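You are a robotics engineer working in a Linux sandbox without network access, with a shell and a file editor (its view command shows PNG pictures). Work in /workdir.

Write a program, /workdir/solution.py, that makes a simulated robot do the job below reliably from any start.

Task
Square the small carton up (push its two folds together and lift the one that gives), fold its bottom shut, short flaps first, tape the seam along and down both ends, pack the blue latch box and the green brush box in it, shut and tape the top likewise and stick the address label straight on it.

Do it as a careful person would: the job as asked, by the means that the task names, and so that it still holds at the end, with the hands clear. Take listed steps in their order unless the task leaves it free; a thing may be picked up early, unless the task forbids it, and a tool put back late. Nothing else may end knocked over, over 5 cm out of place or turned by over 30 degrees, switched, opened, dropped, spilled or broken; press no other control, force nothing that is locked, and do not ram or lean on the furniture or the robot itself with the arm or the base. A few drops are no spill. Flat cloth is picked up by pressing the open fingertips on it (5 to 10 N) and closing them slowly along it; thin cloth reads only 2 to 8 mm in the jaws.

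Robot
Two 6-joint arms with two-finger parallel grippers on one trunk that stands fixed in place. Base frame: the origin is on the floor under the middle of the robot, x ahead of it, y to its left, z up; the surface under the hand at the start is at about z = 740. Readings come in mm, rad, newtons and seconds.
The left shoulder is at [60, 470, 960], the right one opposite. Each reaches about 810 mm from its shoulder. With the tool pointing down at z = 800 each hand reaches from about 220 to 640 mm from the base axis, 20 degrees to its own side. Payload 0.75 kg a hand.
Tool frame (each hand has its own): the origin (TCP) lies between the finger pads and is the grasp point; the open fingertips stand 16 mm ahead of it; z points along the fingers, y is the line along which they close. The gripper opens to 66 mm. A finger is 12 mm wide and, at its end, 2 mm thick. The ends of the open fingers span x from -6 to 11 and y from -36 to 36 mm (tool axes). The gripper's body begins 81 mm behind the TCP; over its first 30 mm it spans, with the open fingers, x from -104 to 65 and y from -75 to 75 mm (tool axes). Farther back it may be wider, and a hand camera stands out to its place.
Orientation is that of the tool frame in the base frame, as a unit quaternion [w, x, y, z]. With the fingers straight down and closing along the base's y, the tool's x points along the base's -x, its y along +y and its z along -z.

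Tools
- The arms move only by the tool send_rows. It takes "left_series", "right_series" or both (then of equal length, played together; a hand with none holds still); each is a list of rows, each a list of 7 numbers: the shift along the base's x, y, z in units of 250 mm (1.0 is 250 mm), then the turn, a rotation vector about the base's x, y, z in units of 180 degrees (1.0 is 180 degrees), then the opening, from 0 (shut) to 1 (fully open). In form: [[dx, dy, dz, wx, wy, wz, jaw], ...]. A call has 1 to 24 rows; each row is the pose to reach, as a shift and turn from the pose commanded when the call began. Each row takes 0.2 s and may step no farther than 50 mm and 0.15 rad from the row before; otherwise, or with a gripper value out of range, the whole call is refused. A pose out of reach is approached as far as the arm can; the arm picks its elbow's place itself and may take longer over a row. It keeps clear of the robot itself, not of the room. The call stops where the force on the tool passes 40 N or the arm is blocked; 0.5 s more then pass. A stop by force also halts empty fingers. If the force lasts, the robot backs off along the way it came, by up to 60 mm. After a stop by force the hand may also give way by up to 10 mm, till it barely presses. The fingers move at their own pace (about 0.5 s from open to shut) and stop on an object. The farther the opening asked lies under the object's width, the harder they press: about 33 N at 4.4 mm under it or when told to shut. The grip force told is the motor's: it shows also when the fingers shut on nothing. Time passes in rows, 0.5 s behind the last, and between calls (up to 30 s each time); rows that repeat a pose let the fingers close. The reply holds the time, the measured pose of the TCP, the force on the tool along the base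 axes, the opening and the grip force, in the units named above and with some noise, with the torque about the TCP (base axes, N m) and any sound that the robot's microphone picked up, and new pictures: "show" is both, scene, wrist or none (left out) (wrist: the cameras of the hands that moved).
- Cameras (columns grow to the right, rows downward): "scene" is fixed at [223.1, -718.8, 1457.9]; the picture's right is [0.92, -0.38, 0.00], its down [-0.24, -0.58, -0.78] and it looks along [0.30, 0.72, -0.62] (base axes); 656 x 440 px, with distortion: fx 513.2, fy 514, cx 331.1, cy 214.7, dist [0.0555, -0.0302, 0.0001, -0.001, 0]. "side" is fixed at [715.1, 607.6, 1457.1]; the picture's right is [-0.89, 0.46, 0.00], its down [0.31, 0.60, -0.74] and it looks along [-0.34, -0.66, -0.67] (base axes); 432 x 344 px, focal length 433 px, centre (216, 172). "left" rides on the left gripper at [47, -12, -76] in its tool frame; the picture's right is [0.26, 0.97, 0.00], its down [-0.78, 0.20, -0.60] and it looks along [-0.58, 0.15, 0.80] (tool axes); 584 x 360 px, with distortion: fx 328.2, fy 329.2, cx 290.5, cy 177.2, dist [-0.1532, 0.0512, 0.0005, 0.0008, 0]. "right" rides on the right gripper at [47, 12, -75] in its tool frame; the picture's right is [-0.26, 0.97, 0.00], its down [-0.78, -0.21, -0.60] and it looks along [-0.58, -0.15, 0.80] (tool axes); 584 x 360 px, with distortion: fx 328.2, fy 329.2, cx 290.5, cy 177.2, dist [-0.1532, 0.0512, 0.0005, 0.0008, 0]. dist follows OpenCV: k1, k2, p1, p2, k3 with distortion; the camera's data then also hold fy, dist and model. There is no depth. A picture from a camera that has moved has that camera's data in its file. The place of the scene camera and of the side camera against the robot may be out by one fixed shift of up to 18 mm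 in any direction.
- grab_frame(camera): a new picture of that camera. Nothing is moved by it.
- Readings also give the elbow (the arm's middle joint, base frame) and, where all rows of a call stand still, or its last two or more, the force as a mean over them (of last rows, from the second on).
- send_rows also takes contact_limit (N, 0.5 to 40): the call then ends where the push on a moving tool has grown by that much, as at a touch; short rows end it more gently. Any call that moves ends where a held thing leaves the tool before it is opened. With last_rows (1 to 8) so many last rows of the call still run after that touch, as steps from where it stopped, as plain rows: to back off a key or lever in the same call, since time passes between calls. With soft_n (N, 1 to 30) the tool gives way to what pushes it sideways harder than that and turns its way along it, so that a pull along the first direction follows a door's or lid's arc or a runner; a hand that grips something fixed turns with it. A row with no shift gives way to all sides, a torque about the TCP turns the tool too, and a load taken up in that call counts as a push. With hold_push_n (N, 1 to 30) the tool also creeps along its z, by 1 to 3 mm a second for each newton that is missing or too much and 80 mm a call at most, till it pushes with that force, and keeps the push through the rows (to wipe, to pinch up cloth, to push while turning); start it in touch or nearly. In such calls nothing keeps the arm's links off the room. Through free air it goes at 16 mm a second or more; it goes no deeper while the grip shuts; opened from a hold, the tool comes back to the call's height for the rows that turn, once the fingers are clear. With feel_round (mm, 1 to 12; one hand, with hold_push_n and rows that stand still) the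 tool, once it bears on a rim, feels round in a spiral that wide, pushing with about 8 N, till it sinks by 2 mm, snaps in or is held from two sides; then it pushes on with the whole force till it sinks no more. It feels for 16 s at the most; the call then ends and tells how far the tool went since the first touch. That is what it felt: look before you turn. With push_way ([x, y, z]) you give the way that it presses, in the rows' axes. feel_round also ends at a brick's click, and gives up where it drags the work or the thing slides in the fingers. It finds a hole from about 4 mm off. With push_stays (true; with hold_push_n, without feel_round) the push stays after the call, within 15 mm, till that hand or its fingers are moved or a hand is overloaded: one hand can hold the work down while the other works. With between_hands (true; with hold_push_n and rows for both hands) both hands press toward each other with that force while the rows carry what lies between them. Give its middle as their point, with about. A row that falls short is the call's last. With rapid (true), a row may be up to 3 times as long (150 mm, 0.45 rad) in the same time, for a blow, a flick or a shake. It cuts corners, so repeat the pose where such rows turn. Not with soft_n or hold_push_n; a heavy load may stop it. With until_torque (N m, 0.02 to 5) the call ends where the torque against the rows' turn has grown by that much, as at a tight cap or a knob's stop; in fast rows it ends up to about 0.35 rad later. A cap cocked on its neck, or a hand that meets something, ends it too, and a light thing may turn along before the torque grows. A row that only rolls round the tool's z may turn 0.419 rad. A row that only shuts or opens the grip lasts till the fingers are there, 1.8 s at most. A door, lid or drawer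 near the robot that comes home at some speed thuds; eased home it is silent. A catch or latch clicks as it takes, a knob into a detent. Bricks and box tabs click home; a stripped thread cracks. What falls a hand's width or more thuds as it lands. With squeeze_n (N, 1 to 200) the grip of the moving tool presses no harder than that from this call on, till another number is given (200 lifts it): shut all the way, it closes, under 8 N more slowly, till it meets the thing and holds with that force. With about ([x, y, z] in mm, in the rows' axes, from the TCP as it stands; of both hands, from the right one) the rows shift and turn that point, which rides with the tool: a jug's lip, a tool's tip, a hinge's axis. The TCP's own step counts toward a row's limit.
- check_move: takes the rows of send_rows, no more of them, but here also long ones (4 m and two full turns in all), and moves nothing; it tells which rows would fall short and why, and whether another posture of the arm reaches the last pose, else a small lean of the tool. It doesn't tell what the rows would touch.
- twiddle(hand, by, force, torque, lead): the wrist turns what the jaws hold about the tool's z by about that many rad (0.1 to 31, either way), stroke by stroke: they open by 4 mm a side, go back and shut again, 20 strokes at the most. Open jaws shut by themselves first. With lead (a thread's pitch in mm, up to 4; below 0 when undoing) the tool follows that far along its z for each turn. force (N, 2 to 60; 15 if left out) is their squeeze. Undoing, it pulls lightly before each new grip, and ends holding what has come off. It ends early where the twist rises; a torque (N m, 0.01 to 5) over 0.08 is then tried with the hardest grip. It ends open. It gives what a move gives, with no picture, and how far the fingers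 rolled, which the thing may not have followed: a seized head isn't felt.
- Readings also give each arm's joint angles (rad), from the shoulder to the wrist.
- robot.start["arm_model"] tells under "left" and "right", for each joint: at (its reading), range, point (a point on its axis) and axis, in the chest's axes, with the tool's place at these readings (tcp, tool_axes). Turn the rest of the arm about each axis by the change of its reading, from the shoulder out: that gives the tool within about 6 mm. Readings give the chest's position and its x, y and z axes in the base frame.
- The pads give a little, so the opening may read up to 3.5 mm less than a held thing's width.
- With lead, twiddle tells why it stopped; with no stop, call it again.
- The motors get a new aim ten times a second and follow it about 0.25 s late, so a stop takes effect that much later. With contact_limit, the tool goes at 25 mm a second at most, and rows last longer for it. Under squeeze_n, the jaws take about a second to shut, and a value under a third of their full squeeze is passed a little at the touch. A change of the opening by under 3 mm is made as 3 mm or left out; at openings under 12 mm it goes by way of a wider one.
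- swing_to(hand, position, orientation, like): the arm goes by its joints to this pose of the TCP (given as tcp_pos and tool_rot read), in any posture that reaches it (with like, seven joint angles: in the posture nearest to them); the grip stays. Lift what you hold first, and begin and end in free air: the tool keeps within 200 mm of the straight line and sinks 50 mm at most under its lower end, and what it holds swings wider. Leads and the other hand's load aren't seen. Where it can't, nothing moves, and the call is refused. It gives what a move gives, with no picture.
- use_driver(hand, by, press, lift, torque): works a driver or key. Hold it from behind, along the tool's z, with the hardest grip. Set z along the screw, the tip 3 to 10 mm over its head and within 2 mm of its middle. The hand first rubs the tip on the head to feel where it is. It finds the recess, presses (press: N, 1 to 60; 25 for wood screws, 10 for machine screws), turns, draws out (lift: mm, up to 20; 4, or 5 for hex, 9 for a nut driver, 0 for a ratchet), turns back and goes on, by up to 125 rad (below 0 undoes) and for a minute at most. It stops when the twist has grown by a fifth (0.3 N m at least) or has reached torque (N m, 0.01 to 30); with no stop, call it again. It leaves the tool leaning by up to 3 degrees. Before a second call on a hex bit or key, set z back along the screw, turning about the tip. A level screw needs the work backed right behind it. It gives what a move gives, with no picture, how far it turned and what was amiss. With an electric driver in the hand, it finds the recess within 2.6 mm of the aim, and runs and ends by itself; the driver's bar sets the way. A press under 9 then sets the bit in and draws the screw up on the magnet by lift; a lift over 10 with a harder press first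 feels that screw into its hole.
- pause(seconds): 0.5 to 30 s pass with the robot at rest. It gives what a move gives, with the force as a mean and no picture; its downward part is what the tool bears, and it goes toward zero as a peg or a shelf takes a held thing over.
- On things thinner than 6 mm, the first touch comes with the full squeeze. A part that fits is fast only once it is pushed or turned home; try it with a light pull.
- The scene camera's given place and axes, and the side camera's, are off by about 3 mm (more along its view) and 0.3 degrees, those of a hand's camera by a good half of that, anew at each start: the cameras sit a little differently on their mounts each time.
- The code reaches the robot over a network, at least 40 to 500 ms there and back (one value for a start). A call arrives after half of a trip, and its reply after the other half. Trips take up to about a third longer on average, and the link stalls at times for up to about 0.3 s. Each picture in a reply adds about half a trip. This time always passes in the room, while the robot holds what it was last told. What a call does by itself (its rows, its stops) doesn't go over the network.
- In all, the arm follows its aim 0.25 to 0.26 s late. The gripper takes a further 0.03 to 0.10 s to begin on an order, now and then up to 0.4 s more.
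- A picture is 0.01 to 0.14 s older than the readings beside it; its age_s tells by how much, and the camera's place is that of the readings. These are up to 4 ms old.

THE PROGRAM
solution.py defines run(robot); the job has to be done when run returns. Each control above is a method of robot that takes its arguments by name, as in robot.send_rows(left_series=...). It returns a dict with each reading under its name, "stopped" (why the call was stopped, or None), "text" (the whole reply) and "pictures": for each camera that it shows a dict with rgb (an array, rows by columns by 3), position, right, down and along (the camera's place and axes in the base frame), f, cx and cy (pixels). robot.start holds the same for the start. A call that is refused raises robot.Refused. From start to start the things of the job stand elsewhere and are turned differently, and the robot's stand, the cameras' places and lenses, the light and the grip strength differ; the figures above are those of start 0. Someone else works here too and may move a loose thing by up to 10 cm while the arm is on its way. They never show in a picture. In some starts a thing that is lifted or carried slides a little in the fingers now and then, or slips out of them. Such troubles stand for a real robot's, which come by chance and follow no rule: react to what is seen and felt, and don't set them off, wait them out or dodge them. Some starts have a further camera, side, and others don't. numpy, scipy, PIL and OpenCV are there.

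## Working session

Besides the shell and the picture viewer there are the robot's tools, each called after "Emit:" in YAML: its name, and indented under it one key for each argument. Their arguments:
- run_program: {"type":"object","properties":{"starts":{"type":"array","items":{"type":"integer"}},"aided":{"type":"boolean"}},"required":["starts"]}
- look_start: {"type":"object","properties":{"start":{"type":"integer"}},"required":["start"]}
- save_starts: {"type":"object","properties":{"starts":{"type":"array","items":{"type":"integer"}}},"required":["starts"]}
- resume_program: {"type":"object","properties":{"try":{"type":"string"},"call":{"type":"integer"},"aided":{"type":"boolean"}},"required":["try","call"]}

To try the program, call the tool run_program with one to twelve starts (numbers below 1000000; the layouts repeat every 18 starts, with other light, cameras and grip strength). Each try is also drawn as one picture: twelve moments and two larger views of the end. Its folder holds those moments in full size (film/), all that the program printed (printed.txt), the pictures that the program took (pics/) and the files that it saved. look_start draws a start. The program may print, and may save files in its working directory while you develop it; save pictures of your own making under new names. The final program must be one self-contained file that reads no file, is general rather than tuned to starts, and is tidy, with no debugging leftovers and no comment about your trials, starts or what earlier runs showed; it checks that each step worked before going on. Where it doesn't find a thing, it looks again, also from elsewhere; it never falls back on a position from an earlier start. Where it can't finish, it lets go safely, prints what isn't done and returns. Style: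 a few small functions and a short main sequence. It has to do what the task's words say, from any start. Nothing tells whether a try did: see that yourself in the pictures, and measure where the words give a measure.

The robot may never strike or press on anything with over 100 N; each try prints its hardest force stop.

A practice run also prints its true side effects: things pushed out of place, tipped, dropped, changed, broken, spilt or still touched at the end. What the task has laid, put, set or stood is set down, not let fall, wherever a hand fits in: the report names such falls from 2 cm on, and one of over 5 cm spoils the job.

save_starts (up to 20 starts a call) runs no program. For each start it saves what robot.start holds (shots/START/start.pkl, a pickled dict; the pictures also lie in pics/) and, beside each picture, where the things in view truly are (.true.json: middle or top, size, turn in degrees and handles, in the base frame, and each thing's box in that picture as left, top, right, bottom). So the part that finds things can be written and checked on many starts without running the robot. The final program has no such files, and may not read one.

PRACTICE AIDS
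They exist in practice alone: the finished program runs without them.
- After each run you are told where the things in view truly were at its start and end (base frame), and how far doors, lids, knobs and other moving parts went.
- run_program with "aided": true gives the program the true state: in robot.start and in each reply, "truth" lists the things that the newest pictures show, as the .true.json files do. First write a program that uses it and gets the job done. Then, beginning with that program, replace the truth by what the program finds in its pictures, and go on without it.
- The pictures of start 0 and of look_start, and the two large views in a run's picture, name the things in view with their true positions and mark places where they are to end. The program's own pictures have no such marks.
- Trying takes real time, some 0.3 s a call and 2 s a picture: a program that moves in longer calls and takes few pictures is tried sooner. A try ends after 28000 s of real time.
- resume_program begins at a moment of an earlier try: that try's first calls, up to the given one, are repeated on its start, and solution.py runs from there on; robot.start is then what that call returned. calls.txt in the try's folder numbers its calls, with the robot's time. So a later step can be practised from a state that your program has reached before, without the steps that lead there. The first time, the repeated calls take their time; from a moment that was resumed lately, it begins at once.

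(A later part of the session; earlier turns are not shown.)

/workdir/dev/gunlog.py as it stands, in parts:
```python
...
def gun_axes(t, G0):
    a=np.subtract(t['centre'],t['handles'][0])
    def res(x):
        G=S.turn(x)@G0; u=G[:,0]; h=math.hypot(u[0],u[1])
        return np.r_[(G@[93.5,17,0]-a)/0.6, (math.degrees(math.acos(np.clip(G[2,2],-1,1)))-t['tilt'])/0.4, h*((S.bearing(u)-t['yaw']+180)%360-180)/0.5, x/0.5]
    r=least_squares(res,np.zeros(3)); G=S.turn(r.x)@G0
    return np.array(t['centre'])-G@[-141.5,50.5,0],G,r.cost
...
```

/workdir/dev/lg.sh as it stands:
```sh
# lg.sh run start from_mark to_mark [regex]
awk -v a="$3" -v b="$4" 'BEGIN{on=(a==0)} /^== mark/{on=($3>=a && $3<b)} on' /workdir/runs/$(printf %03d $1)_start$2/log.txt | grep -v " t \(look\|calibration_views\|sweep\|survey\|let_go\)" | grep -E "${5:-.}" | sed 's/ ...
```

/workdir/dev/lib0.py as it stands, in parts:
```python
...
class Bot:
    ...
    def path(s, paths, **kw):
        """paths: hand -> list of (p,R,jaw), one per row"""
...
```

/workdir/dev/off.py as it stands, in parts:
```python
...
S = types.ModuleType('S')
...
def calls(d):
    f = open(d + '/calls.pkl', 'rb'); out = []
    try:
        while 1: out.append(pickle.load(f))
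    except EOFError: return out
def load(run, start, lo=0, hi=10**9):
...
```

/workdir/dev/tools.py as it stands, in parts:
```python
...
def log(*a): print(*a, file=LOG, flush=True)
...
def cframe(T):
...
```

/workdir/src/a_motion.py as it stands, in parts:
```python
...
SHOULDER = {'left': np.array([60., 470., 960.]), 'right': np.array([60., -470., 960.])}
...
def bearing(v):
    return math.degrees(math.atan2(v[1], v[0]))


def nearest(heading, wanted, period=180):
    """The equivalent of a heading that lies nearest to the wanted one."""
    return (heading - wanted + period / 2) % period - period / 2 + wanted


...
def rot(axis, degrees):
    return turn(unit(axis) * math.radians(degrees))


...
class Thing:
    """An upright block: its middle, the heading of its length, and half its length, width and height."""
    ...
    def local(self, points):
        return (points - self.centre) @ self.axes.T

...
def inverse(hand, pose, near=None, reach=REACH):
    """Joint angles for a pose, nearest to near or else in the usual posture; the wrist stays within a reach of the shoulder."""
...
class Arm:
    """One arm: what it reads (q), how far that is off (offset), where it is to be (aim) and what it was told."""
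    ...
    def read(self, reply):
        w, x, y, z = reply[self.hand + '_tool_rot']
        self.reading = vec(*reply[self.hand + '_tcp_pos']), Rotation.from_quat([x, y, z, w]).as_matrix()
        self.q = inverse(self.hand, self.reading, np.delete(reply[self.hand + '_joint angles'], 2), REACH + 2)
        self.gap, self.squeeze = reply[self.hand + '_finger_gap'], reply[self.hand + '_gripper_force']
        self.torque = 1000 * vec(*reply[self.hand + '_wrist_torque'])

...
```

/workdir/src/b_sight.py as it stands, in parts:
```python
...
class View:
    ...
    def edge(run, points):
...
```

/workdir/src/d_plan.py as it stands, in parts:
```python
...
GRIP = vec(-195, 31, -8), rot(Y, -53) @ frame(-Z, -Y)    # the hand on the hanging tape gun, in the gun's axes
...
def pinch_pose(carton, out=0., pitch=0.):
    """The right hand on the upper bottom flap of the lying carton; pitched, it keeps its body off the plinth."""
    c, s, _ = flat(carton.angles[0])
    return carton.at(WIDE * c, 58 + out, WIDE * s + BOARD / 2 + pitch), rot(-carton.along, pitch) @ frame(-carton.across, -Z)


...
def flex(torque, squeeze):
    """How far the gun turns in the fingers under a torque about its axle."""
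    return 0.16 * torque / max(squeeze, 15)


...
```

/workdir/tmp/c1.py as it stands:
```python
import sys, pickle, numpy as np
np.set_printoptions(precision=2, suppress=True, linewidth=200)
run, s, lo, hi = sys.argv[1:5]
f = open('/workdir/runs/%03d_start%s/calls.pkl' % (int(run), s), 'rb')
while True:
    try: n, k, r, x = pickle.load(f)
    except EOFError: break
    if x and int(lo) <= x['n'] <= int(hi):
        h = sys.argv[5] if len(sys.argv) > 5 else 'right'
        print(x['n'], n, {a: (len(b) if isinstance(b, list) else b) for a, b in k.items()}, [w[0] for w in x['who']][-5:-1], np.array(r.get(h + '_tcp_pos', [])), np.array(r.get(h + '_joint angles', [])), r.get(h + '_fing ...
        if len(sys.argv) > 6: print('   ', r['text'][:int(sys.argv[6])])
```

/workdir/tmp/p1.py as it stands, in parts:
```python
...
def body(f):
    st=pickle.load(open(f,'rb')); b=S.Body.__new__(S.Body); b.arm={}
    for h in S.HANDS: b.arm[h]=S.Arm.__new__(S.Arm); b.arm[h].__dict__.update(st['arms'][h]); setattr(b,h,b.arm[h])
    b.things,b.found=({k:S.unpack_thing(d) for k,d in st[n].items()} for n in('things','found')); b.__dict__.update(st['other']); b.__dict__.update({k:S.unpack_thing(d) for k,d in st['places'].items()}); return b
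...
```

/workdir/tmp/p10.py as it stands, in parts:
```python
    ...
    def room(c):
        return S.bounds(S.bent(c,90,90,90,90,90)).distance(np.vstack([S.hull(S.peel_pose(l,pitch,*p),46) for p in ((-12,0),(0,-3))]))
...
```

View /workdir/runs/061_start110/film.png

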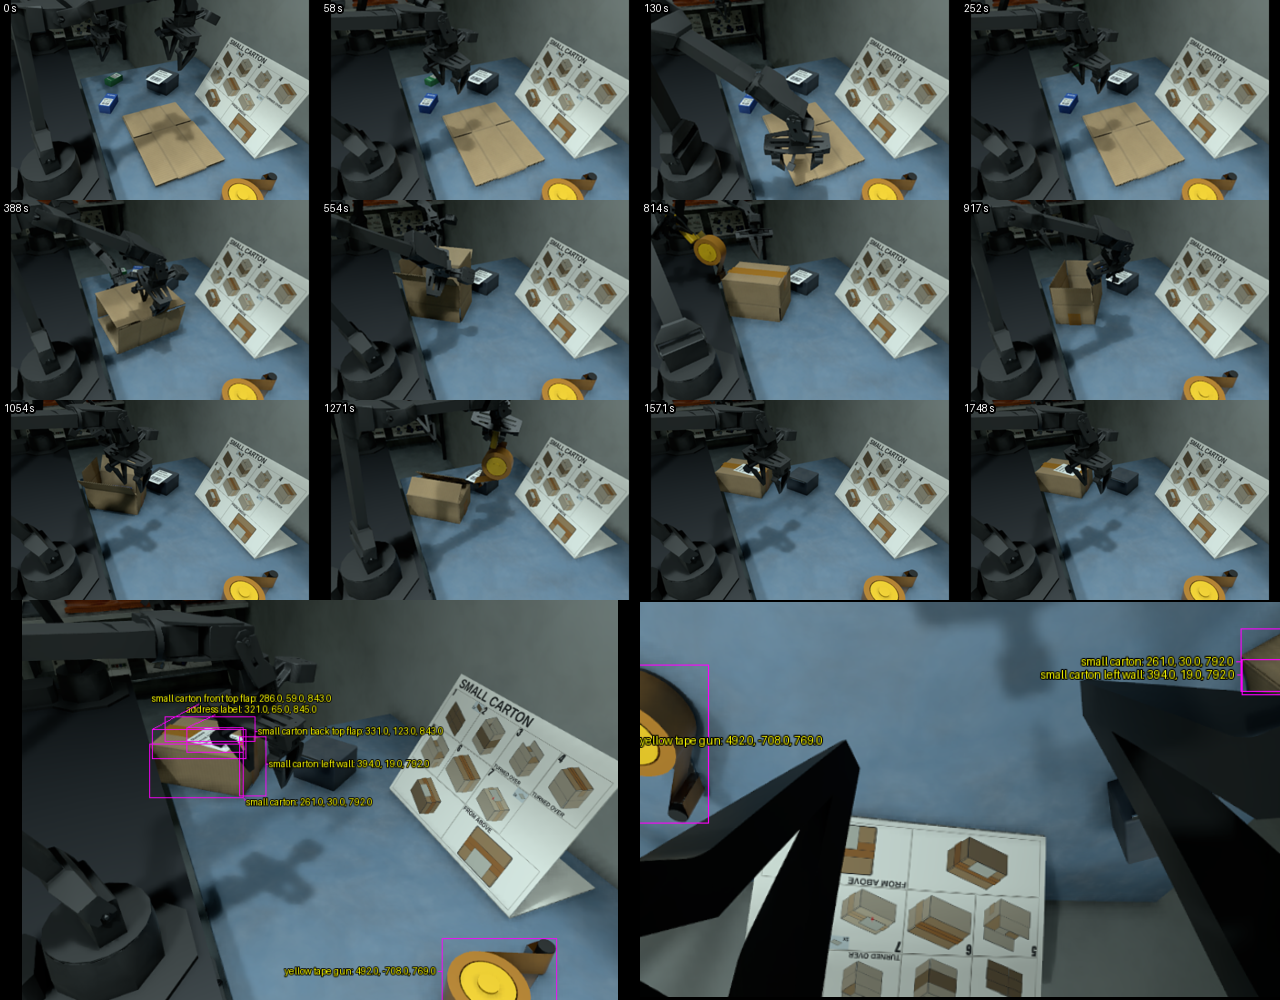

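```bash
cd /workdir && W=170 bash dev/lg.sh 61 110 14 15 'stick_label|dab|lift|STOP' | head -32; echo;  W=170 bash dev/lg.sh 61 128 14 15 'stick_label|dab|lift|STOP' | head -32; W=190 bash dev/lg.sh 61 110 3 4 | head -20
```

```text
#572 1499s t stick_label:1934 R(337 33 961) e(2 1 -5) F(0 0 -1) g0 w88 b[90 ? 90 90] c(306 95 792) h141 z+1
#573 1502s m stick_label:1935 R(325 43 905) e(2 2 -6) F(-6 -5 -1) g0 w88 b[90 ? 90 90] c(306 95 792) h141 z+1
#576 1509s m stick_label:1937 R(336 33 851) e(2 0 -2) F(6 5 -1) g0 w88 b[90 ? 90 90] c(306 95 792) h141 z+1
#577 1513s t stick_label:1938 L(276 79 916) e(-1 -1 -1) F(1 -3 1) g0 w88 b[90 ? 90 90] c(306 95 792) h141 z+1
#578 1515s m dab:1925 L(272 84 861) e(-1 1 -3) F(1 0 -1) g0 w88 b[90 ? 90 90] c(306 95 792) h141 z+1
#579 1517s m dab:1926 L(271 84 848) e(-2 1 1) F(-5 9 13) g0 w88 b[90 ? 90 90] c(306 95 792) h141 z+1
#580 1519s m lift:1929 L(272 84 865) e(-1 1 -4) F(0 -2 -2) g0 w88 b[90 ? 90 90] c(306 95 792) h141 z+1
#581 1521s m dab:1925 L(292 69 861) e(-1 2 -3) F(-1 2 0) g0 w88 b[90 ? 90 90] c(306 95 792) h141 z+1
#582 1523s m dab:1926 L(291 68 848) e(-2 0 2) F(-2 4 10) g0 w88 b[90 ? 90 90] c(306 95 792) h141 z+1
#583 1525s m lift:1929 L(291 67 866) e(-2 -1 -3) F(2 -4 0) g0 w88 b[90 ? 90 90] c(306 95 792) h141 z+1
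#584 1527s m dab:1925 L(303 60 861) e(-1 2 -3) F(0 -2 -1) g0 w88 b[90 ? 90 90] c(306 95 792) h141 z+1
#585 1529s m dab:1926 L(303 60 849) e(-1 2 2) F(-3 6 10) g0 w88 b[90 ? 90 90] c(307 93 792) h141 z+1
#586 1531s m stick_label:1944 R(337 31 851) e(2 -2 -4) F(-1 -2 -1) g0 w88 b[90 ? 90 90] c(307 93 792) h141 z+1
#587 1532s g stick_label:1945 R(336 32 853) e(2 -1 -2) F(-2 -4 -1) g10 w88 b[90 ? 90 90] c(307 93 792) h141 z+1
#588 1536s m stick_label:1946 R(364 11 857) e(1 0 -2) F(2 2 -1) g10 w88 b[90 ? 90 90] c(307 93 792) h141 z+1
#589 1538s m stick_label:1947 R(423 -36 908) e(2 1 2) F(-6 -2 0) g10 w88 b[90 ? 90 90] c(307 93 792) h141 z+1
#590 1543s t stick_label:1948 R(307 -369 997) e(-3 1 -3) F(0 -1 0) g66 w88 b[90 ? 90 90] c(307 93 792) h141 z+1
#591 1544s m lift:1929 L(304 57 866) e(0 -1 -2) F(2 -2 1) g0 w88 b[90 ? 90 90] c(307 93 792) h141 z+1
#592 1546s m dab:1925 L(322 42 862) e(-2 0 -2) F(0 0 -2) g0 w88 b[90 ? 90 90] c(307 93 792) h141 z+1
#593 1549s m dab:1926 L(321 43 848) e(-2 1 2) F(-2 4 9) g0 w88 b[90 ? 90 90] c(307 92 792) h141 z+1
#594 1550s m lift:1929 L(322 43 866) e(-1 1 -3) F(2 -2 0) g0 w88 b[90 ? 90 90] c(307 92 792) h141 z+1
#595 1552s m dab:1925 L(340 30 862) e(-2 2 -2) F(-2 2 -1) g0 w88 b[90 ? 90 90] c(307 92 792) h141 z+1
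#596 1554s m dab:1926 L(340 28 848) e(-2 1 2) F(-4 5 10) g0 w88 b[90 ? 90 90] c(308 91 792) h141 z+1
#597 1557s m stick_label:1952 L(340 27 905) e(-1 0 -2) F(1 -3 0) g0 w88 b[90 ? 90 90] c(308 91 792) h141 z+1
#602 1571s t stick_label:1954 L(308 370 997) e(-2 1 -3) F(1 1 0) g66 w88 b[90 ? 90 90] c(308 91 792) h141 z+1

#726 1864s t stick_label:1934 R(333 14 962) e(3 1 -4) F(2 2 -1) g0 w88 b[90 ? 90 90] c(304 80 792) h132 z+1
#727 1866s m stick_label:1935 R(320 24 909) e(0 0 -3) F(2 2 -1) g0 w88 b[90 ? 90 90] c(304 80 792) h132 z+1
#730 1873s m stick_label:1937 R(330 15 851) e(1 1 -2) F(7 5 0) g0 w88 b[90 ? 90 90] c(304 80 792) h132 z+1
#731 1877s t stick_label:1938 L(277 65 913) e(-1 -3 -4) F(0 1 -1) g0 w88 b[90 ? 90 90] c(304 80 792) h132 z+1
#734 1882s m dab:1925 L(274 72 863) e(-1 1 -2) F(1 0 -2) g0 w88 b[90 ? 90 90] c(304 80 792) h132 z+1
#735 1884s m dab:1926 L(274 73 849) e(-1 2 3) F(-3 5 6) g0 w88 b[90 ? 90 90] c(304 80 792) h132 z+1
#736 1886s m lift:1929 L(275 72 868) e(0 0 0) F(1 -1 -2) g0 w88 b[90 ? 90 90] c(304 80 792) h132 z+1
#737 1888s m dab:1925 L(293 53 865) e(1 0 1) F(2 -3 2) g0 w88 b[90 ? 90 90] c(304 80 792) h132 z+1
#738 1890s m dab:1926 L(292 54 849) e(0 1 2) F(-1 4 10) g0 w88 b[90 ? 90 90] c(304 79 792) h132 z+1
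#739 1892s m lift:1929 L(293 51 869) e(1 -2 1) F(2 -3 1) g0 w88 b[90 ? 90 90] c(304 79 792) h132 z+1
#740 1894s m dab:1925 L(303 42 864) e(1 0 -1) F(3 -2 0) g0 w88 b[90 ? 90 90] c(304 79 792) h132 z+1
#741 1896s m dab:1926 L(302 43 849) e(-1 1 2) F(-3 6 10) g0 w88 b[90 ? 90 90] c(305 79 792) h132 z+1
#742 1897s m stick_label:1944 R(330 13 852) e(1 0 -3) F(2 1 -2) g0 w88 b[90 ? 90 90] c(305 79 792) h132 z+1
#743 1899s g stick_label:1945 R(330 14 853) e(1 0 -3) F(-4 -2 0) g10 w88 b[90 ? 90 90] c(305 79 792) h132 z+1
#744 1902s m stick_label:1946 R(356 -12 856) e(2 1 -2) F(2 3 -2) g10 w88 b[90 ? 90 90] c(305 79 792) h132 z+1
#745 1904s m stick_label:1947 R(408 -67 905) e(3 0 -2) F(5 2 -1) g10 w88 b[90 ? 90 90] c(305 79 792) h132 z+1
#746 1908s t stick_label:1948 R(314 -369 997) e(4 1 -3) F(1 0 -1) g66 w88 b[90 ? 90 90] c(305 79 792) h132 z+1
#747 1910s m lift:1929 L(304 41 867) e(1 -2 -1) F(3 -4 -1) g0 w88 b[90 ? 90 90] c(305 79 792) h132 z+1
#748 1911s m dab:1925 L(320 25 863) e(1 1 -2) F(0 0 0) g0 w88 b[90 ? 90 90] c(305 79 792) h132 z+1
#749 1913s m dab:1926 L(319 25 849) e(0 1 2) F(-2 5 9) g0 w88 b[90 ? 90 90] c(305 78 792) h132 z+1
#750 1915s m lift:1929 L(320 23 868) e(1 -1 0) F(1 -2 0) g0 w88 b[90 ? 90 90] c(305 78 792) h132 z+1
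#751 1917s m dab:1925 L(336 7 863) e(1 0 -1) F(1 -1 0) g0 w88 b[90 ? 90 90] c(305 78 792) h132 z+1
#752 1919s m dab:1926 L(335 8 849) e(-1 1 2) F(-3 4 4) g0 w88 b[90 ? 90 90] c(306 76 792) h132 z+1
#753 1921s m stick_label:1952 L(335 8 908) e(0 1 2) F(2 -2 1) g0 w88 b[90 ? 90 90] c(306 76 792) h132 z+1
#758 1935s t stick_label:1954 L(309 370 998) e(-1 0 -2) F(-1 0 -2) g64 w88 b[90 ? 90 90] c(306 76 792) h132 z+1
== mark 3 call 143 stand it on its head
#144 434s t stand_up:1513 L(310 369 999) e(0 0 -1) F(1 0 0) g66 w90 c(354 -266 819) h97
FAILED stand it on its head : an arm does not get where it is sent
#150 444s m let_go:1962 L(310 369 999) e(0 0 -1) F(1 -1 0) g66 R(211 -292 946) e(0 0 0) F(-1 1 3) g66 w90 c(354 -266 819) h97
#151 446s g let_go:1965 L(310 369 999) e(0 0 -1) F(1 -1 0) g66 w90 c(354 -266 819) h97
#152 448s m let_go:1966 L(303 373 1086) e(-1 0 -3) F(-2 0 -2) g66 w90 c(354 -266 819) h97
#154 452s g let_go:1965 R(211 -292 946) e(0 0 0) F(-1 1 2) g66 w90 c(354 -266 819) h97
#155 453s m let_go:1966 R(211 -292 946) e(39 1 -60) F(-1 3 0) g66 w90 c(354 -266 819) h97
   SEE carton guess (348 -266 -83) -> [ 386.5 -256.5  -79.2] [90.4] True 0.99 1071 w90 c(393 -256 819) h101
   SEE carton guess (386 -257 -79) -> [ 387.1 -257.3  -79. ] [91.] True 0.99 1015 w90 c(393 -256 819) h101
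#161 471s t stand_up:1513 L(309 370 999) e(-1 0 -2) F(0 0 -1) g66 w90 c(393 -256 819) h101
#163 479s t stand_up:1514 R(249 -282 900) e(2 0 -4) F(0 -2 -4) g66 w90 c(393 -256 819) h101
#166 486s m stand_up:1516 R(346 -260 897) e(1 3 1) F(0 0 0) g66 w90 c(393 -256 819) h101
#167 488s g stand_up:1517 R(346 -260 897) e(1 3 1) F(0 1 0) g3 w90 c(393 -256 822) h101 z[0.01 1.0 -0.01]
#171 508s m stand_up:1521 R(271 -174 926) e(-4 3 -2) F(-1 -2 -3) g3 w89 c(317 -111 886) h144
#174 513s m stand_up:1524 R(273 -175 906) e(-2 2 -1) F(1 1 -2) g3 w89 c(320 -112 867) h144
#175 514s g stand_up:1525 R(273 -175 906) e(-2 2 -1) F(1 0 -1) g40 w89 c(320 -112 866) h144
#176 517s m stand_up:1527 R(273 -175 1029) e(-2 2 2) F(-1 0 -1) g40 w89 c(320 -112 866) h144
   SEE carton guess (320 -115 144) -> [ 313.7 -111.5  144.1] [90.3 -1.4 -0.2 -1.   4.3] True 0.92 2233 w89 c(320 -112 866) h144
```

```bash
cd /workdir && W=150 bash dev/lg.sh 61 128 13 14 'heard|FAILED|SEE carton|GAUGE'
```

```text
   GAUGE tcp [-195.2   31.    -7.1] rot [-0.  -0.1 -0. ]
  #479 heard: rip snap rip
  #481 heard: snap rip rip
  #501 heard: snap rip
  #503 heard: snap rip snap rip snap rip
  #504 heard: snap rip snap
   SEE carton guess (324 -110 143) -> [ 326.2 -111.8  142.1] [92.4 94.3 91.4 97.9 95. ] True 0.93 1673 w88 b[90 ? 90 90] c(331 -109 792) h143 z+1
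FAILED tape the top : the tape does not run along the seam and down both ends
   SEE carton guess (326 -112 142) -> [ 326.6 -110.7  142.8] [ 90.9 118.   91.4  94.4 101.7] True 0.92 1568 w88 b[90 ? 90 90] c(331 -109 792) h143 z+1
   GAUGE tcp [-197.    31.    -4.3] rot [-0.   1.6 -0. ]
  #588 heard: snap rip
  #591 heard: snap
   SEE carton guess (327 -111 143) -> [ 327.4 -112.4  142.6] [ 92.4  96.4  93.5 103.2  97.1] True 0.93 1519 w88 b[90 ? 90 90] c(332 -110 792) h144 z+1
FAILED tape the top : the tape does not run along the seam and down both ends
   SEE carton guess (327 -112 143) -> [ 327.4 -111.3  143.2] [ 91.2 119.4  93.5 104.5 105.1] True 0.93 1645 w88 b[90 ? 90 90] c(332 -110 792) h144 z+1
   GAUGE tcp [-197.2   31.    -7. ] rot [-0. -0. -0.]
  #653 heard: rip snap rip
  #655 heard: snap rip rip
  #677 heard: rip snap rip
  #679 heard: snap
   SEE carton guess (327 -111 143) -> [ 328.6 -114.1  142.8] [ 93.3 102.7  94.   79.1  90.2] True 0.93 1575 w88 b[90 ? 90 90] c(334 -112 792) h144 z+1
```

```bash
cd /workdir && python3 tmp/c1.py 61 110 143 160 right | cut -c1-230; python3 dev/gl.py 61 128 474 506; echo; python3 dev/gl.py 61 128 562 592;
```

```text
143 pause {'seconds': 0.5} ['run', 'wait'] [ 191.4 -265.8 1043.4] [ 1.06 -0.42  0.    2.05 -0.07  1.46  0.64] 65.9 0.0 None
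144 send_rows {'left_series': 21} ['g', 'travel', 'play', 'send'] [ 191.5 -265.7 1043.6] [ 1.06 -0.42  0.    2.05 -0.07  1.46  0.64] 65.9 0.1 None
145 send_rows {'right_series': 15} ['g', 'travel', 'play', 'send'] [ 201.3 -307.7  955.5] [ 1.65 -0.2   0.    2.51 -0.89  1.46  0.95] 65.9 0.0 None
146 send_rows {'right_series': 14} ['g', 'travel', 'play', 'send'] [ 191.9 -281.7  954. ] [ 1.91 -0.1   0.    2.71 -1.23  1.47  1.09] 65.9 0.0 None
147 send_rows {'right_series': 8} ['g', 'travel', 'play', 'send'] [ 191.9 -281.9  952.5] [ 1.91 -0.09  0.    2.71 -1.23  1.47  1.1 ] 65.9 0.1 None
148 send_rows {'right_series': 8} ['g', 'travel', 'play', 'send'] [ 192.1 -281.2  950.3] [ 1.91 -0.08  0.    2.71 -1.23  1.46  1.11] 65.9 0.0 None
149 grab_frame {'camera': 'scene'} ['run'] [] [] None None None
150 send_rows {'left_series': 4, 'right_series': 4} ['g', 'move', 'play', 'send'] [ 192.2 -281.5  950.1] [ 1.91 -0.08  0.    2.71 -1.23  1.46  1.11] 65.9 0.1 None
151 send_rows {'left_series': 4} ['let_go', 'release', 'g', 'grip'] [ 192.3 -281.7  949.9] [ 1.91 -0.08  0.    2.72 -1.23  1.46  1.11] 65.9 0.1 None
152 send_rows {'left_series': 9} ['g', 'move', 'play', 'send'] [ 192.3 -282.   950. ] [ 1.91 -0.08  0.    2.72 -1.23  1.46  1.11] 65.9 0.0 None
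153 send_rows {'left_series': 8} ['g', 'travel', 'play', 'send'] [ 192.3 -282.2  949.9] [ 1.91 -0.08  0.    2.72 -1.23  1.46  1.11] 65.9 0.1 None
154 send_rows {'right_series': 4} ['let_go', 'release', 'g', 'grip'] [ 192.3 -281.3  950. ] [ 1.91 -0.08  0.    2.72 -1.24  1.46  1.11] 65.9 0.1 None
155 send_rows {'right_series': 8} ['g', 'move', 'play', 'send'] [ 192.4 -281.5  949.9] [ 1.91 -0.08  0.    2.72 -1.24  1.46  1.11] 65.9 0.1 None
156 send_rows {'right_series': 22} ['g', 'travel', 'play', 'send'] [ 347.7 -373.1  956.9] [ 0.33 -0.25  0.    2.21 -0.02  0.96 -0.13] 65.9 0.1 None
157 send_rows {'right_series': 8} ['g', 'travel', 'play', 'send'] [ 313.2 -370.9 1018.2] [ 0.39 -0.41  0.    2.13 -0.03  1.21 -0.06] 65.9 0.1 None
158 send_rows {'left_series': 21, 'right_series': 21} ['g', 'travel', 'play', 'send'] [ 223.6 -368.8 1040. ] [ 0.33 -0.61  0.    2.2   0.21  1.5  -0.1 ] 65.9 0.0 None
159 grab_frame {'camera': 'left'} ['carton_of', 'locate', 'look', 'snap'] [] [] None None None
160 grab_frame {'camera': 'right'} ['carton_of', 'locate', 'look', 'snap'] [] [] None None None
#477 start_64 (-147 0 -47) p141 err[-3 -5 -9] rot[0 0 0] tcp[-193   32   -3] g22 
#478 start_65 (-146 0 -48) p141 err[-3 -4 -9] rot[0 0 0] tcp[-193   33   -2] g22 
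#479 start_66 (-124 -3 -56) p139 err[ -7  -3 -12] rot[-1 -1  6] tcp[-194   33   -3] g23 rip, snap, rip
#481 start_68 (-124 -3 -8) p139 err[-3 -3 -7] rot[-1  0  7] tcp[-194   33   -3] g23 snap, rip, rip
#482 start_73 (-125 0 -10) p108 err[15 -6  9] rot[1 0 7] tcp[-195   31   -3] g23 
#483 start_74 (-91 0 15) p100 err[ 8 -4  4] rot[-2  0  1] tcp[-197   29   -4] g22 
#484 start_75 (-92 -1 9) p97 err[11 -3  4] rot[-1  0 -2] tcp[-196   28   -3] g22 rip
#485 start_76 (-43 -1 9) p101 err[ 7 -4  4] rot[ 0  0 -2] tcp[-197   29   -3] g22 rip
#492 draw_t81 (23 0 9) p90 err[ 5 -4  2] rot[ 0  0 -1] tcp[-197   28   -3] g22 rip, rip
#493 draw_t82 (64 -2 10) p47 err[17  2 -6] rot[ 1 -2  6] tcp[-200   28   -3] g23 rip, rip
#494 draw_t83 (90 -1 9) p29 err[ 18   3 -12] rot[ 1 -3  6] tcp[-202   28   -3] g23 rip
#495 draw_t86 (99 -2 10) p29 err[ 18   3 -13] rot[ 1 -3  5] tcp[-201   28   -3] g23 
#496 draw_t86 (105 -1 9) p29 err[14  3 -8] rot[ 1 -3  5] tcp[-201   28   -3] g23 
#497 draw_t86 (109 0 9) p29 err[15  1 -9] rot[ 2 -2  5] tcp[-201   28   -2] g23 
#498 draw_t86 (133 1 -17) p37 err[ 9 -4  0] rot[-1  0 -3] tcp[-202   26   -3] g22 
#499 draw_t86 (137 2 -22) p38 err[11 -4 -2] rot[-1  0 -3] tcp[-202   26   -3] g22 
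#500 draw_t86 (139 3 -26) p38 err[ 9 -4  0] rot[-1  0 -3] tcp[-202   26   -3] g22 
#501 cut_ta96 (125 3 -34) p32 err[16 -2 -7] rot[ 4 -2 -8] tcp[-203   27   -3] g24 snap, rip
#502 cut_ta97 (124 2 -57) p30 err[ 3 -2  8] rot[ 4 -2 -7] tcp[-203   27   -2] g24 rip
#503 cut_ta99 (125 3 -53) p37 err[ 8 -1  2] rot[ 7 -3 -8] tcp[-203   26   -2] g25 snap, rip, snap, r
#504 cut_ta01 (127 2 -52) p48 err[ 2 -1  6] rot[ 8 -3 -9] tcp[-202   26   -2] g25 snap, rip, snap
#505 cut_ta03 (169 4 -60) p52 err[-8 -5 12] rot[ 5 -1 -8] tcp[-201   26   -3] g24 

#563 start_64 (-148 0 -49) p141 err[ -1 -14  -5] rot[0 2 0] tcp[-193   33    0] g22 
#564 start_65 (-146 0 -50) p141 err[ -2 -14  -6] rot[0 2 0] tcp[-193   33    0] g22 
#565 start_65 (-146 3 -45) p141 err[ -2 -16  -5] rot[0 2 0] tcp[-193   32    1] g22 
#566 start_66 (-124 0 -49) p140 err[ -9 -14 -15] rot[0 2 6] tcp[-194   33    0] g23 rip
#568 start_68 (-120 -2 2) p140 err[  7 -12  14] rot[-1  1  7] tcp[-194   34   -1] g23 rip, rip
#569 start_73 (-115 -2 7) p112 err[ 5 -6  3] rot[-2  0  3] tcp[-195   31    0] g22 
#570 start_74 (-89 -6 22) p100 err[ 4 -6  2] rot[-1  0  1] tcp[-196   29   -1] g22 
#571 start_75 (-97 -5 9) p96 err[11 -9  4] rot[3 0 0] tcp[-196   29    0] g22 
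#572 start_76 (-48 -10 9) p99 err[ 8 -5  3] rot[-1 -1  0] tcp[-196   29   -1] g22 rip, rip
#579 draw_t81 (20 -9 9) p89 err[ 4 -5  2] rot[-1 -1 -1] tcp[-196   29    0] g22 rip, rip
#580 draw_t82 (69 -4 9) p48 err[22 -6 -8] rot[ 2 -1  6] tcp[-200   28    1] g23 rip, rip
#581 draw_t83 (93 -2 10) p29 err[ 17  -4 -11] rot[ 1 -2  5] tcp[-201   28    1] g23 rip
#582 draw_t86 (100 -4 10) p29 err[15 -3 -8] rot[ 1 -2  5] tcp[-202   28    1] g23 
#583 draw_t86 (108 -3 9) p30 err[ 17  -5 -11] rot[ 2 -1  4] tcp[-201   28    1] g23 
#584 draw_t86 (129 0 -11) p37 err[12 -9 -3] rot[ 0  0 -2] tcp[-202   27    0] g22 
#585 draw_t86 (130 0 -18) p37 err[10 -9 -1] rot[ 0  0 -1] tcp[-202   26    1] g22 
#586 draw_t86 (132 0 -20) p37 err[12 -9 -3] rot[ 0  0 -2] tcp[-202   26    0] g22 
#587 draw_t86 (136 1 -26) p37 err[  9 -10  -1] rot[-1  0 -2] tcp[-201   27    1] g22 
#588 cut_ta96 (125 1 -32) p33 err[17 -8 -8] rot[ 5 -1 -8] tcp[-203   26    0] g24 snap, rip
#589 cut_ta97 (125 0 -51) p30 err[ 4 -7  7] rot[ 5 -2 -7] tcp[-203   27    1] g24 
#590 cut_ta99 (125 2 -50) p36 err[11 -9 -1] rot[ 6 -1 -8] tcp[-203   26    0] g24 rip
#591 cut_ta01 (129 1 -49) p49 err[ 7 -8  2] rot[ 5 -1 -9] tcp[-201   26    0] g24 snap
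#592 cut_ta03 (168 3 -55) p52 err[ -8 -11  12] rot[ 4  0 -8] tcp[-202   26    0] g24 
```

```bash
cd /workdir && cat > tmp/edge.py <<'EOF'
# edge.py : the feeling over the edge in all passes
import sys,glob; sys.path.insert(0,'/workdir/dev')
from gunlog import *
out=[]
for d in sorted(glob.glob('/workdir/runs/05[89]_start*')+glob.glob('/workdir/runs/06*_start*')):
    start=int(d.split('start')[1]); 
    try: C=calls(d)
    except Exception: continue
    T={}; arm=S.Arm('right',pickle.load(open('/workdir/shots/%d/start.pkl'%(start%18),'rb'))); rows=[]
    for n,k,r,x in C:
        T.update({t['name']:t for t in r.get('truth',[])})
        if not x or n!='send_rows' or 'right_series' not in k or 'yellow tape gun' not in T: continue
        who=[w for w in x['who'] if w[0] in('draw_tape','cut_tape')]
        if not who:
            if rows: out.append((d.split('/')[-1],start%18,rows)); rows=[]
            continue
        t=T['yellow tape gun']; arm.read(r); arm.offset=x['cal']['right'][0]; p,R=arm.pose; G0=R@S.GRIP[1].T; o,G,_=gun_axes(t,G0)
        c,Rc=S.cframe(T); cart=S.Thing(c,S.nearest(S.bearing(Rc[:,0]),135)); l=cart.local(o)-(0,0,S.TOP); u=cart.axes@G[:,0]
        axle=R@S.GRIP[1][2]; m=cart.local(p+S.rot(axle,S.flex(arm.torque@axle,arm.squeeze))@R@(-S.GRIP[0]@S.GRIP[1]))-(0,0,S.TOP)
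        rows.append((who[-1][0],x['n'],l,m,math.degrees(math.atan2(-u[2],-u[0])),arm.squeeze,r['text'].partition('heard')[2].partition('\n')[0]))
pickle.dump(out,open('/workdir/tmp/edge.pkl','wb'))
EOF
python3 tmp/edge.py 2>/dev/null; cat > tmp/edge2.py <<'EOF'
import pickle,numpy as np
for name,L,rows in pickle.load(open('/workdir/tmp/edge.pkl','rb')):
    D=[r for r in rows if r[0]=='draw_tape']; Cc=[r for r in rows if r[0]=='cut_tape']
    if len(D)<4 or not Cc: continue
    top=D[2][3][2]; a0=D[2][3][0]
    s=' '.join('%d/%d(%d,%d)'%(r[3][0]-a0,top-r[3][2],r[2][0],r[2][2]) for r in D[3:] if r[2][2]<7 or top-r[3][2]>4)
    print(name[1:3]+name[9:],'L%d'%L,'s%.0f n%d'%(D[0][5],len(D)-3),s,'p%d'%D[-1][4],'|',' '.join('%d%s'%(r[2][2],'S' if 'snap' in r[6] else '') for r in Cc[:-1]))
EOF
python3 tmp/edge2.py
```

```text
5875 L3 s32 n6 34/16(126,-6) 37/23(127,-12) 37/25(127,-15) p33 | -25 -50 -47 -44S
5875 L3 s33 n6 32/12(126,-7) 31/21(126,-17) 32/24(129,-20) p33 | -29 -52 -48S -47S
5879 L7 s33 n3 19/9(117,4) 17/6(118,3) 29/31(127,-16) p35 | -25 -45 -43 -39S
5879 L7 s33 n3 29/19(126,-7) 31/27(127,-14) p35 | -30 -51 -44 -42S
5879 L7 s32 n5 28/15(129,-11) 28/19(132,-18) 31/24(134,-22) p35 | -31 -54S -48S -47S
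5886 L14 s24 n3 31/22(128,-9) 33/29(128,-14) p35 | -25 -49 -45 -44S
5886 L14 s23 n3 13/5(108,10) 29/19(132,-14) 29/28(134,-23) p37 | -29 -49 -47 -46S
5887 L15 s33 n3 27/21(126,-11) 31/27(127,-14) p33 | -33 -54 -50 -46S
5887 L15 s32 n3 29/22(126,-7) 28/27(126,-13) p34 | -28 -51 -43 -41S
5888 L16 s32 n3 36/23(132,-13) p34 | -30 -51 -45 -43S
5888 L16 s32 n4 26/8(122,1) 32/21(128,-12) 31/29(129,-21) p35 | -26 -50 -41 -45S
5889 L17 s26 n3 24/18(128,-10) 27/26(130,-18) p34 | -28 -55 -44 -45 -44S
5889 L17 s28 n2 16/5(115,7) 32/24(132,-11) p36 | -24 -44 -40 -38S
5890 L0 s33 n3 27/20(126,-7) 30/28(126,-12) p35 | -24 -51 -46 -41S
5890 L0 s33 n4 7/7(129,-2) 9/9(131,-5) 12/18(133,-13) 15/23(134,-16) p35 | -24 -48 -48 -43 -39 -32 -26 -41 -41 -34 -30 -26 -21 -45 -54 -48 -44 -36
5890 L0 s33 n4 32/19(126,-11) 35/27(127,-17) p35 | -33 -60 -56 -51S
5891 L1 s27 n5 19/4(104,9) 40/27(132,-23) p35 | -34 -67 -46 -50S
5891 L1 s27 n5 34/15(131,-13) 32/23(132,-23) p35 | -32 -57 -52S -51S
5978 L6 s22 n6 43/20(140,-24) 46/24(141,-26) p38 | -33 -56 -55 -54S
5978 L6 s22 n10 20/4(107,10) 21/4(109,10) 59/49(164,-54) p43 | -16 -48 -40 -36S
5978 L6 s22 n3 33/19(131,-15) p37 | -22 -46 -39 -37S
5978 L6 s22 n4 28/13(135,-16) 32/24(134,-23) p36 | -35 -58 -57 -54S
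5982 L10 s32 n5 25/5(120,2) 30/18(126,-10) 30/25(124,-16) p33 | -35 -52 -45 -44S
5982 L10 s33 n5 35/13(126,-4) 36/18(126,-9) p34 | -21 -42 -37 -38S
5982 L10 s32 n5 34/13(124,-4) 34/21(125,-12) p34 | -21 -39 -38 -34S
5982 L10 s32 n4 28/15(126,-7) 28/24(125,-15) p34 | -26 -46 -46 -44S
5984 L12 s32 n2 31/31(124,-14) p34 | -23 -49 -38 -38S
5984 L12 s32 n8 45/44(138,-35) p34 | -31 -43 -35 -36S
5985 L13 s32 n4 32/16(127,-10) 33/27(128,-21) p33 | -30 -50 -48 -47 -47S
5987 L15 s32 n3 25/19(126,-10) 28/27(128,-17) p34 | -25 -47 -49 -44S
5987 L15 s33 n3 22/4(120,1) 27/22(126,-14) p34 | -20 -44 -38 -36S
5987 L15 s32 n5 36/20(130,-14) p34 | -18 -42 -37 -36 -35S
5987 L15 s32 n2 22/14(123,0) 23/24(124,-11) p34 | -20 -36 -40 -35 -34S
5990 L0 s33 n2 23/22(125,-8) 25/32(126,-17) p34 | -27 -44 -41 -41S
5990 L0 s33 n2 25/16(127,-7) p35 | -24 -50 -43 -39S
5990 L0 s32 n2 24/21(127,-4) 23/26(128,-11) p35 | -19 -43 -36 -33S
60100 L10 s32 n5 33/18(130,-8) 34/20(130,-11) 36/30(133,-21) p35 | -31 -49 -51 -45S
60100 L10 s32 n4 22/13(125,-7) 23/21(126,-14) 25/27(127,-19) p35 | -32 -52 -49 -47S
60102 L12 s32 n4 33/20(125,-9) 36/24(127,-13) p34 | -23 -52 -45 -44 -44S
60102 L12 s33 n3 26/10(116,7) 36/31(126,-13) p35 | -25 -41 -36 -36S
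60103 L13 s20 n7 41/31(134,-24) p36 | -30 -50 -41 -46S
60103 L13 s21 n5 28/14(133,-15) 28/19(134,-21) 34/24(140,-25) p37 | -33 -57 -55S -52S -53S
60105 L15 s30 n7 37/15(130,-12) 39/20(132,-17) 39/25(134,-24) p34 | -30 -56 -54 -51 -50S
60105 L15 s30 n6 36/14(129,-13) 38/20(129,-17) 39/25(130,-22) p34 | -38 -59 -55S -54S
60107 L17 s28 n3 26/21(126,-12) 30/28(128,-17) p35 | -27 -59 -40 -42S
60107 L17 s28 n4 27/12(129,-11) 31/23(131,-20) p35 | -37 -58 -55S -53 -52S
60108 L0 s33 n4 34/20(129,-9) 34/28(130,-17) p35 | -24 -48 -43 -37S
60108 L0 s32 n3 28/19(126,-7) 27/27(127,-15) p35 | -26 -45 -41 -40S
6092 L2 s28 n5 26/14(128,-8) 30/21(130,-15) 29/23(130,-18) p35 | -27 -50 -47 -45S
6092 L2 s27 n5 30/16(127,-8) 32/22(130,-14) 33/24(131,-18) p35 | -28 -52 -46 -43S
6093 L3 s21 n6 34/16(134,-15) 37/23(136,-21) 36/27(137,-28) p37 | -31 -54 -52 -51S
6093 L3 s20 n4 13/5(102,8) 28/8(114,8) 37/30(132,-25) p37 | -29 -52 -50 -48S
6094 L4 s28 n5 31/16(127,-10) 35/24(130,-16) p35 | -26 -52 -47 -47S
6094 L4 s29 n4 29/16(127,-11) 29/36(125,-30) p35 | -35 -57S -47S -47S
6095 L5 s26 n6 27/13(128,-14) 31/22(129,-20) 35/21(131,-18) 34/30(133,-28) p34 | -38 -58 -58 -54 -54S
6095 L5 s27 n4 36/21(129,-12) 36/32(129,-22) p35 | -31 -47 -47 -45S
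6096 L6 s30 n3 29/20(130,-9) 30/29(133,-19) p35 | -28 -47 -44 -43S
6096 L6 s31 n3 24/17(130,-15) 25/26(130,-24) p35 | -33 -56 -52S -49S
6097 L7 s33 n2 32/25(127,-7) p35 | -20 -41 -37 -33S
6097 L7 s32 n4 26/12(124,-1) 27/21(125,-12) 28/25(127,-16) p35 | -26 -47 -42 -41S
6097 L7 s33 n3 29/20(126,-7) 30/26(126,-12) p35 | -26 -45 -40 -38S
6097 L7 s32 n6 36/17(128,-9) 35/22(130,-15) 36/25(131,-20) p34 | -30 -57S -51S -47S
61110 L2 s33 n7 21/0(117,6) 32/10(127,-3) 32/16(127,-9) 35/22(130,-15) 37/29(131,-20) p33 | -25 -49 -46 -43S
61110 L2 s32 n7 32/10(127,-5) 33/16(130,-12) 33/22(129,-17) 36/25(133,-20) p33 | -29 -55S -51S -48S
61115 L7 s32 n5 30/15(126,-8) 32/21(126,-13) 33/24(129,-17) p34 | -30 -52 -46 -46S
61115 L7 s33 n5 30/16(125,-7) 29/19(128,-13) 33/27(127,-17) p33 | -28 -51 -46 -44S
61120 L12 s29 n7 31/11(127,-9) 32/18(128,-14) 35/22(132,-19) 34/32(129,-27) p33 | -38 -48 -52 -52 -53S
61120 L12 s29 n6 33/12(127,-9) 36/20(130,-15) 37/24(131,-20) p34 | -33 -57 -55S -54S -53S
61128 L2 s20 n5 35/15(131,-12) 38/24(133,-21) p36 | -35 -60 -53 -52S
61128 L2 s20 n6 33/14(133,-17) 39/21(137,-22) 39/23(139,-26) p38 | -34S -57 -53S -52S
61128 L2 s20 n6 31/13(129,-11) 29/18(130,-18) 33/22(132,-20) 35/26(136,-26) p37 | -32S -51 -50 -49S
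61128 L2 s21 n7 35/15(134,-17) 34/17(134,-21) 35/21(136,-25) 38/26(138,-30) p37 | -35 -60S -54 -54S
```

```bash
cd /workdir && python3 - <<'EOF'
import sys; sys.path.insert(0,'tmp'); from p1 import *
import numpy as np
f=open('runs/061_start110/calls.pkl','rb')
while True:
    try: n,k,r,x=pickle.load(f)
    except EOFError: break
    if x and x['n'] in (146,155): print(r['text'][:700],'\n')
for g in sorted(glob.glob('runs/05[789]_start*/mark_3.pkl')+glob.glob('runs/06*_start*/mark_3.pkl'),key=lambda f:int(f.split('start')[1].split('/')[0])%18):
    b=body(g); c=b.found['carton']; P=S.pinch_pose(c,100,12); w=P[0]-S.HAND*P[1][:,2]
    if np.linalg.norm(w-S.SHOULDER['right'])<260: print(g[5:17],c.place.round(),P[0].round(),w.round(),'reach %.0f room %.0f'%(np.linalg.norm(w-S.SHOULDER['right']),b.room('right',P,66,['carton'])),S.inverse('right',P).round(2))
EOF
W=150 bash dev/lg.sh 61 110 2 3 SEE
```

```text
time_s: 440.7
left_tcp_pos: [316.0, 372.1, 1018.0]
left_tool_rot: [0.106, 0.242, 0.965, -0.003]
left_contact_force: [1.2, -0.6, -0.2]
left_wrist_torque: [0.01, 0.03, 0.01]
left_finger_gap: 65.9
left_gripper_force: 0.0
left_joint angles: [0.38, -0.407, 0.0, 2.131, -0.023, 1.206, -0.105]
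left_elbow: [0.1, 493.9, 1259.0]
right_tcp_pos: [191.9, -281.7, 954.0]
right_tool_rot: [-0.456, 0.575, -0.548, 0.401]
right_contact_force: [0.4, 1.4, 2.0]
right_wrist_torque: [-0.02, 0.14, 0.02]
right_finger_gap: 65.9
right_gripper_force: 0.0
right_joint angles: [1.908, -0.101, 0.0, 2.709, -1.225, 1.466, 1.093]
right_elbow: [50.0, -442.9, 1264.1]
right hand out of reach, approached as far as the arm can: row 8 

time_s: 453.3
left_tcp_pos: [314.6, 373.7, 1016.5]
left_tool_rot: [0.103, 0.243, 0.965, -0.003]
left_contact_force: [-0.3, 0.1, -1.4]
left_wrist_torque: [-0.05, -0.11, 0.02]
left_finger_gap: 65.9
left_gripper_force: 0.1
left_joint angles: [0.377, -0.41, 0.0, 2.138, -0.023, 1.21, -0.11]
left_elbow: [-1.0, 494.1, 1259.1]
right_tcp_pos: [192.4, -281.5, 949.9]
right_tool_rot: [-0.459, 0.578, -0.541, 0.404]
right_contact_force: [-1.1, 2.6, 0.5]
right_wrist_torque: [-0.02, -0.09, -0.1]
right_finger_gap: 65.9
right_gripper_force: 0.1
right_joint angles: [1.909, -0.077, 0.0, 2.717, -1.236, 1.459, 1.114]
right_elbow: [48.0, -436.0, 1264.0]
right hand out of reach, approached as far as the arm can: ro 

061_start110 [ 348. -266.  -83.] [ 192. -285.  907.] [  -2. -309.  949.] reach 173 room -12 [ 1.9  0.2  2.8 -1.3  1.4  1.4]
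060_start92/ [ 347. -250.  -87.] [ 189. -251.  907.] [  -6. -260.  949.] reach 220 room 21 [ 1.9  0.2  2.6 -1.3  1.4  1.3]
061_start128 [ 366. -260.  -87.] [ 208. -263.  907.] [  13. -275.  949.] reach 201 room 16 [ 1.8  0.2  2.7 -1.4  1.4  1.3]
058_start76/ [ 493. -197.  -83.] [ 336. -213.  907.] [ 142. -238.  949.] reach 247 room 48 [ 1.2  0.3  2.5 -1.9  1.2  1.2]
060_start94/ [ 523. -193.  -74.] [ 372. -240.  907.] [ 184. -294.  949.] reach 216 room 31 [ 1.   0.2  2.6 -2.4  1.1  1.4]
058_start79/ [ 353. -235.  -85.] [ 196. -244.  907.] [   1. -261.  949.] reach 218 room 21 [ 1.9  0.2  2.6 -1.3  1.4  1.3]
061_start115 [ 347. -244.  -87.] [ 189. -248.  907.] [  -6. -258.  949.] reach 222 room 21 [ 1.9  0.2  2.6 -1.3  1.4  1.3]
060_start97/ [ 349. -233.  -91.] [ 191. -227.  907.] [  -4. -225.  949.] reach 254 room 21 [ 1.8  0.3  2.5 -1.2  1.5  1.2]
057_start82/ [ 378. -264.  -93.] [ 221. -251.  907.] [  26. -241.  949.] reach 232 room 21 [ 1.7  0.3  2.5 -1.3  1.4  1.2]
057_start83/ [ 422. -169.  -80.] [ 265. -190.  907.] [  73. -225.  949.] reach 246 room 21 [ 1.5  0.3  2.5 -1.7  1.3  1.2]
058_start86/ [ 401. -216.  -78.] [ 245. -242.  907.] [  54. -283.  949.] reach 188 room 3 [ 1.6  0.2  2.7 -1.7  1.3  1.3]
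   SEE carton guess (431 -280 -90) -> [ 430.6 -279.6  -89.9] [3.] True 0.99 1477 w2 C(437 -281 742) h-90
   SEE carton guess (347 -244 -83) -> [ 347.  -241.6  -84. ] [3.1] True 0.99 1379 w2 C(354 -242 742) h-84
   SEE carton guess (347 -242 -84) -> [ 348.6 -266.   -83. ] [89.9] True 0.99 735 w90 c(354 -267 819) h97
   SEE carton guess (349 -266 -83) -> [ 348.3 -266.1  -83. ] [90.] True 0.98 714 w90 c(354 -267 819) h97
```

```bash
cd /workdir && python3 - <<'EOF'
import glob,re,numpy as np
for d in sorted(glob.glob('runs/05[789]_start*')+glob.glob('runs/06*_start*'),key=lambda f:int(f.split('start')[1])%18):
    t=open(d+'/log.txt').read()
    if '== mark 3' not in t or '== mark 2' not in t: continue
    seg=t[t.index('== mark 2'):t.index('== mark 3')]
    S=[(np.array(m[0].split(),float),float(m[1])) for m in re.findall(r'SEE carton guess \(.*?\) -> \[(.*?)\] \[(.*?)\] True',seg)]
    a=[s for s in S if s[1]<15][-1][0]; z=S[-1][0]
    print('L%d'%(int(d.split('start')[1])%18),d[5:],a.round(),(z-a).round(),len(S),end=' | ')
EOF
```

```text
L0 057_start72 [360.   0. -85.] [  3. -35.  -3.] 3 | L0 059_start90 [358.   7. -84.] [  3. -33.  -2.] 4 | L0 058_start90 [364.   2. -86.] [  3. -30.  -0.] 3 | L0 060_start108 [359.   7. -85.] [  2. -30.  -0.] 4 | L1 058_start73 [ 431. -120. -108.] [-11. -29.  -2.] 5 | L1 058_start91 [ 461. -125. -102.] [ -7. -29.  -0.] 6 | L2 061_start110 [ 347. -242.  -84.] [  1. -25.   1.] 4 | L2 060_start92 [ 347. -221.  -86.] [  0. -29.  -1.] 6 | L2 061_start128 [ 365. -234.  -86.] [  1. -26.  -1.] 4 | L3 058_start75 [ 389. -109.  -81.] [  4. -26.   0.] 3 | L3 060_start93 [ 378. -116.  -83.] [  1. -26.  -0.] 6 | L4 058_start76 [ 495. -168.  -82.] [ -1. -28.  -1.] 5 | L4 060_start94 [ 520. -171.  -74.] [  3. -22.  -0.] 16 | L5 060_start95 [428. -82.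 -98.] [ -6. -31.  -1.] 3 | L6 059_start78 [ 382. -109.  -83.] [  5. -27.  -1.] 4 | L6 057_start78 [ 366. -126.  -81.] [  4. -26.   0.] 6 | L6 060_start96 [ 382. -107.  -85.] [  2. -24.  -1.] 5 | L7 058_start79 [ 352. -210.  -85.] [  2. -25.  -0.] 3 | L7 061_start115 [ 348. -221.  -86.] [ -0. -24.  -1.] 4 | L7 060_start97 [ 352. -208.  -92.] [ -3. -25.   1.] 4 | L8 057_start80 [446. -60. -83.] [  0. -31.  -2.] 3 | L9 057_start81 [ 426. -153.  -88.] [ -3. -24.  -1.] 3 | L10 059_start82 [ 375. -225.  -98.] [ -7. -27.  -1.] 13 | L10 057_start82 [ 381. -234.  -92.] [ -3. -30.  -1.] 11 | L10 060_start100 [ 383. -218.  -96.] [ -2. -26.  -1.] 9 | L11 057_start83 [ 420. -142.  -80.] [  2. -26.   0.] 2 | L12 059_start84 [372. -69. -83.] [  2. -28.   0.] 5 | L12 060_start102 [370. -53. -82.] [  4. -31.   0.] 4 | L12 061_start120 [374. -68. -83.] [  2. -32.  -1.] 5 | L13 059_start85 [447. -83. -93.] [ -1. -28.  -2.] 4 | L13 060_start103 [443. -88. -92.] [ -3. -29.  -1.] 4 | L14 058_start86 [ 397. -192.  -80.] [  4. -25.   1.] 4 | L15 059_start87 [456. -83. -95.] [ -3. -29.  -2.] 5 | L15 058_start87 [453. -82. -93.] [ -1. -28.  -1.] 3 | L15 060_start105 [452. -86. -92.] [ -2. -29.  -1.] 4 | L16 058_start88 [ 355. -151.  -93.] [ -8. -29.  -1.] 2 | L17 058_start89 [ 395. -121.  -80.] [  5. -26.  -1.] 3 | L17 060_start107 [ 410. -118.  -83.] [ -1. -27.  -1.] 4 | 
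```

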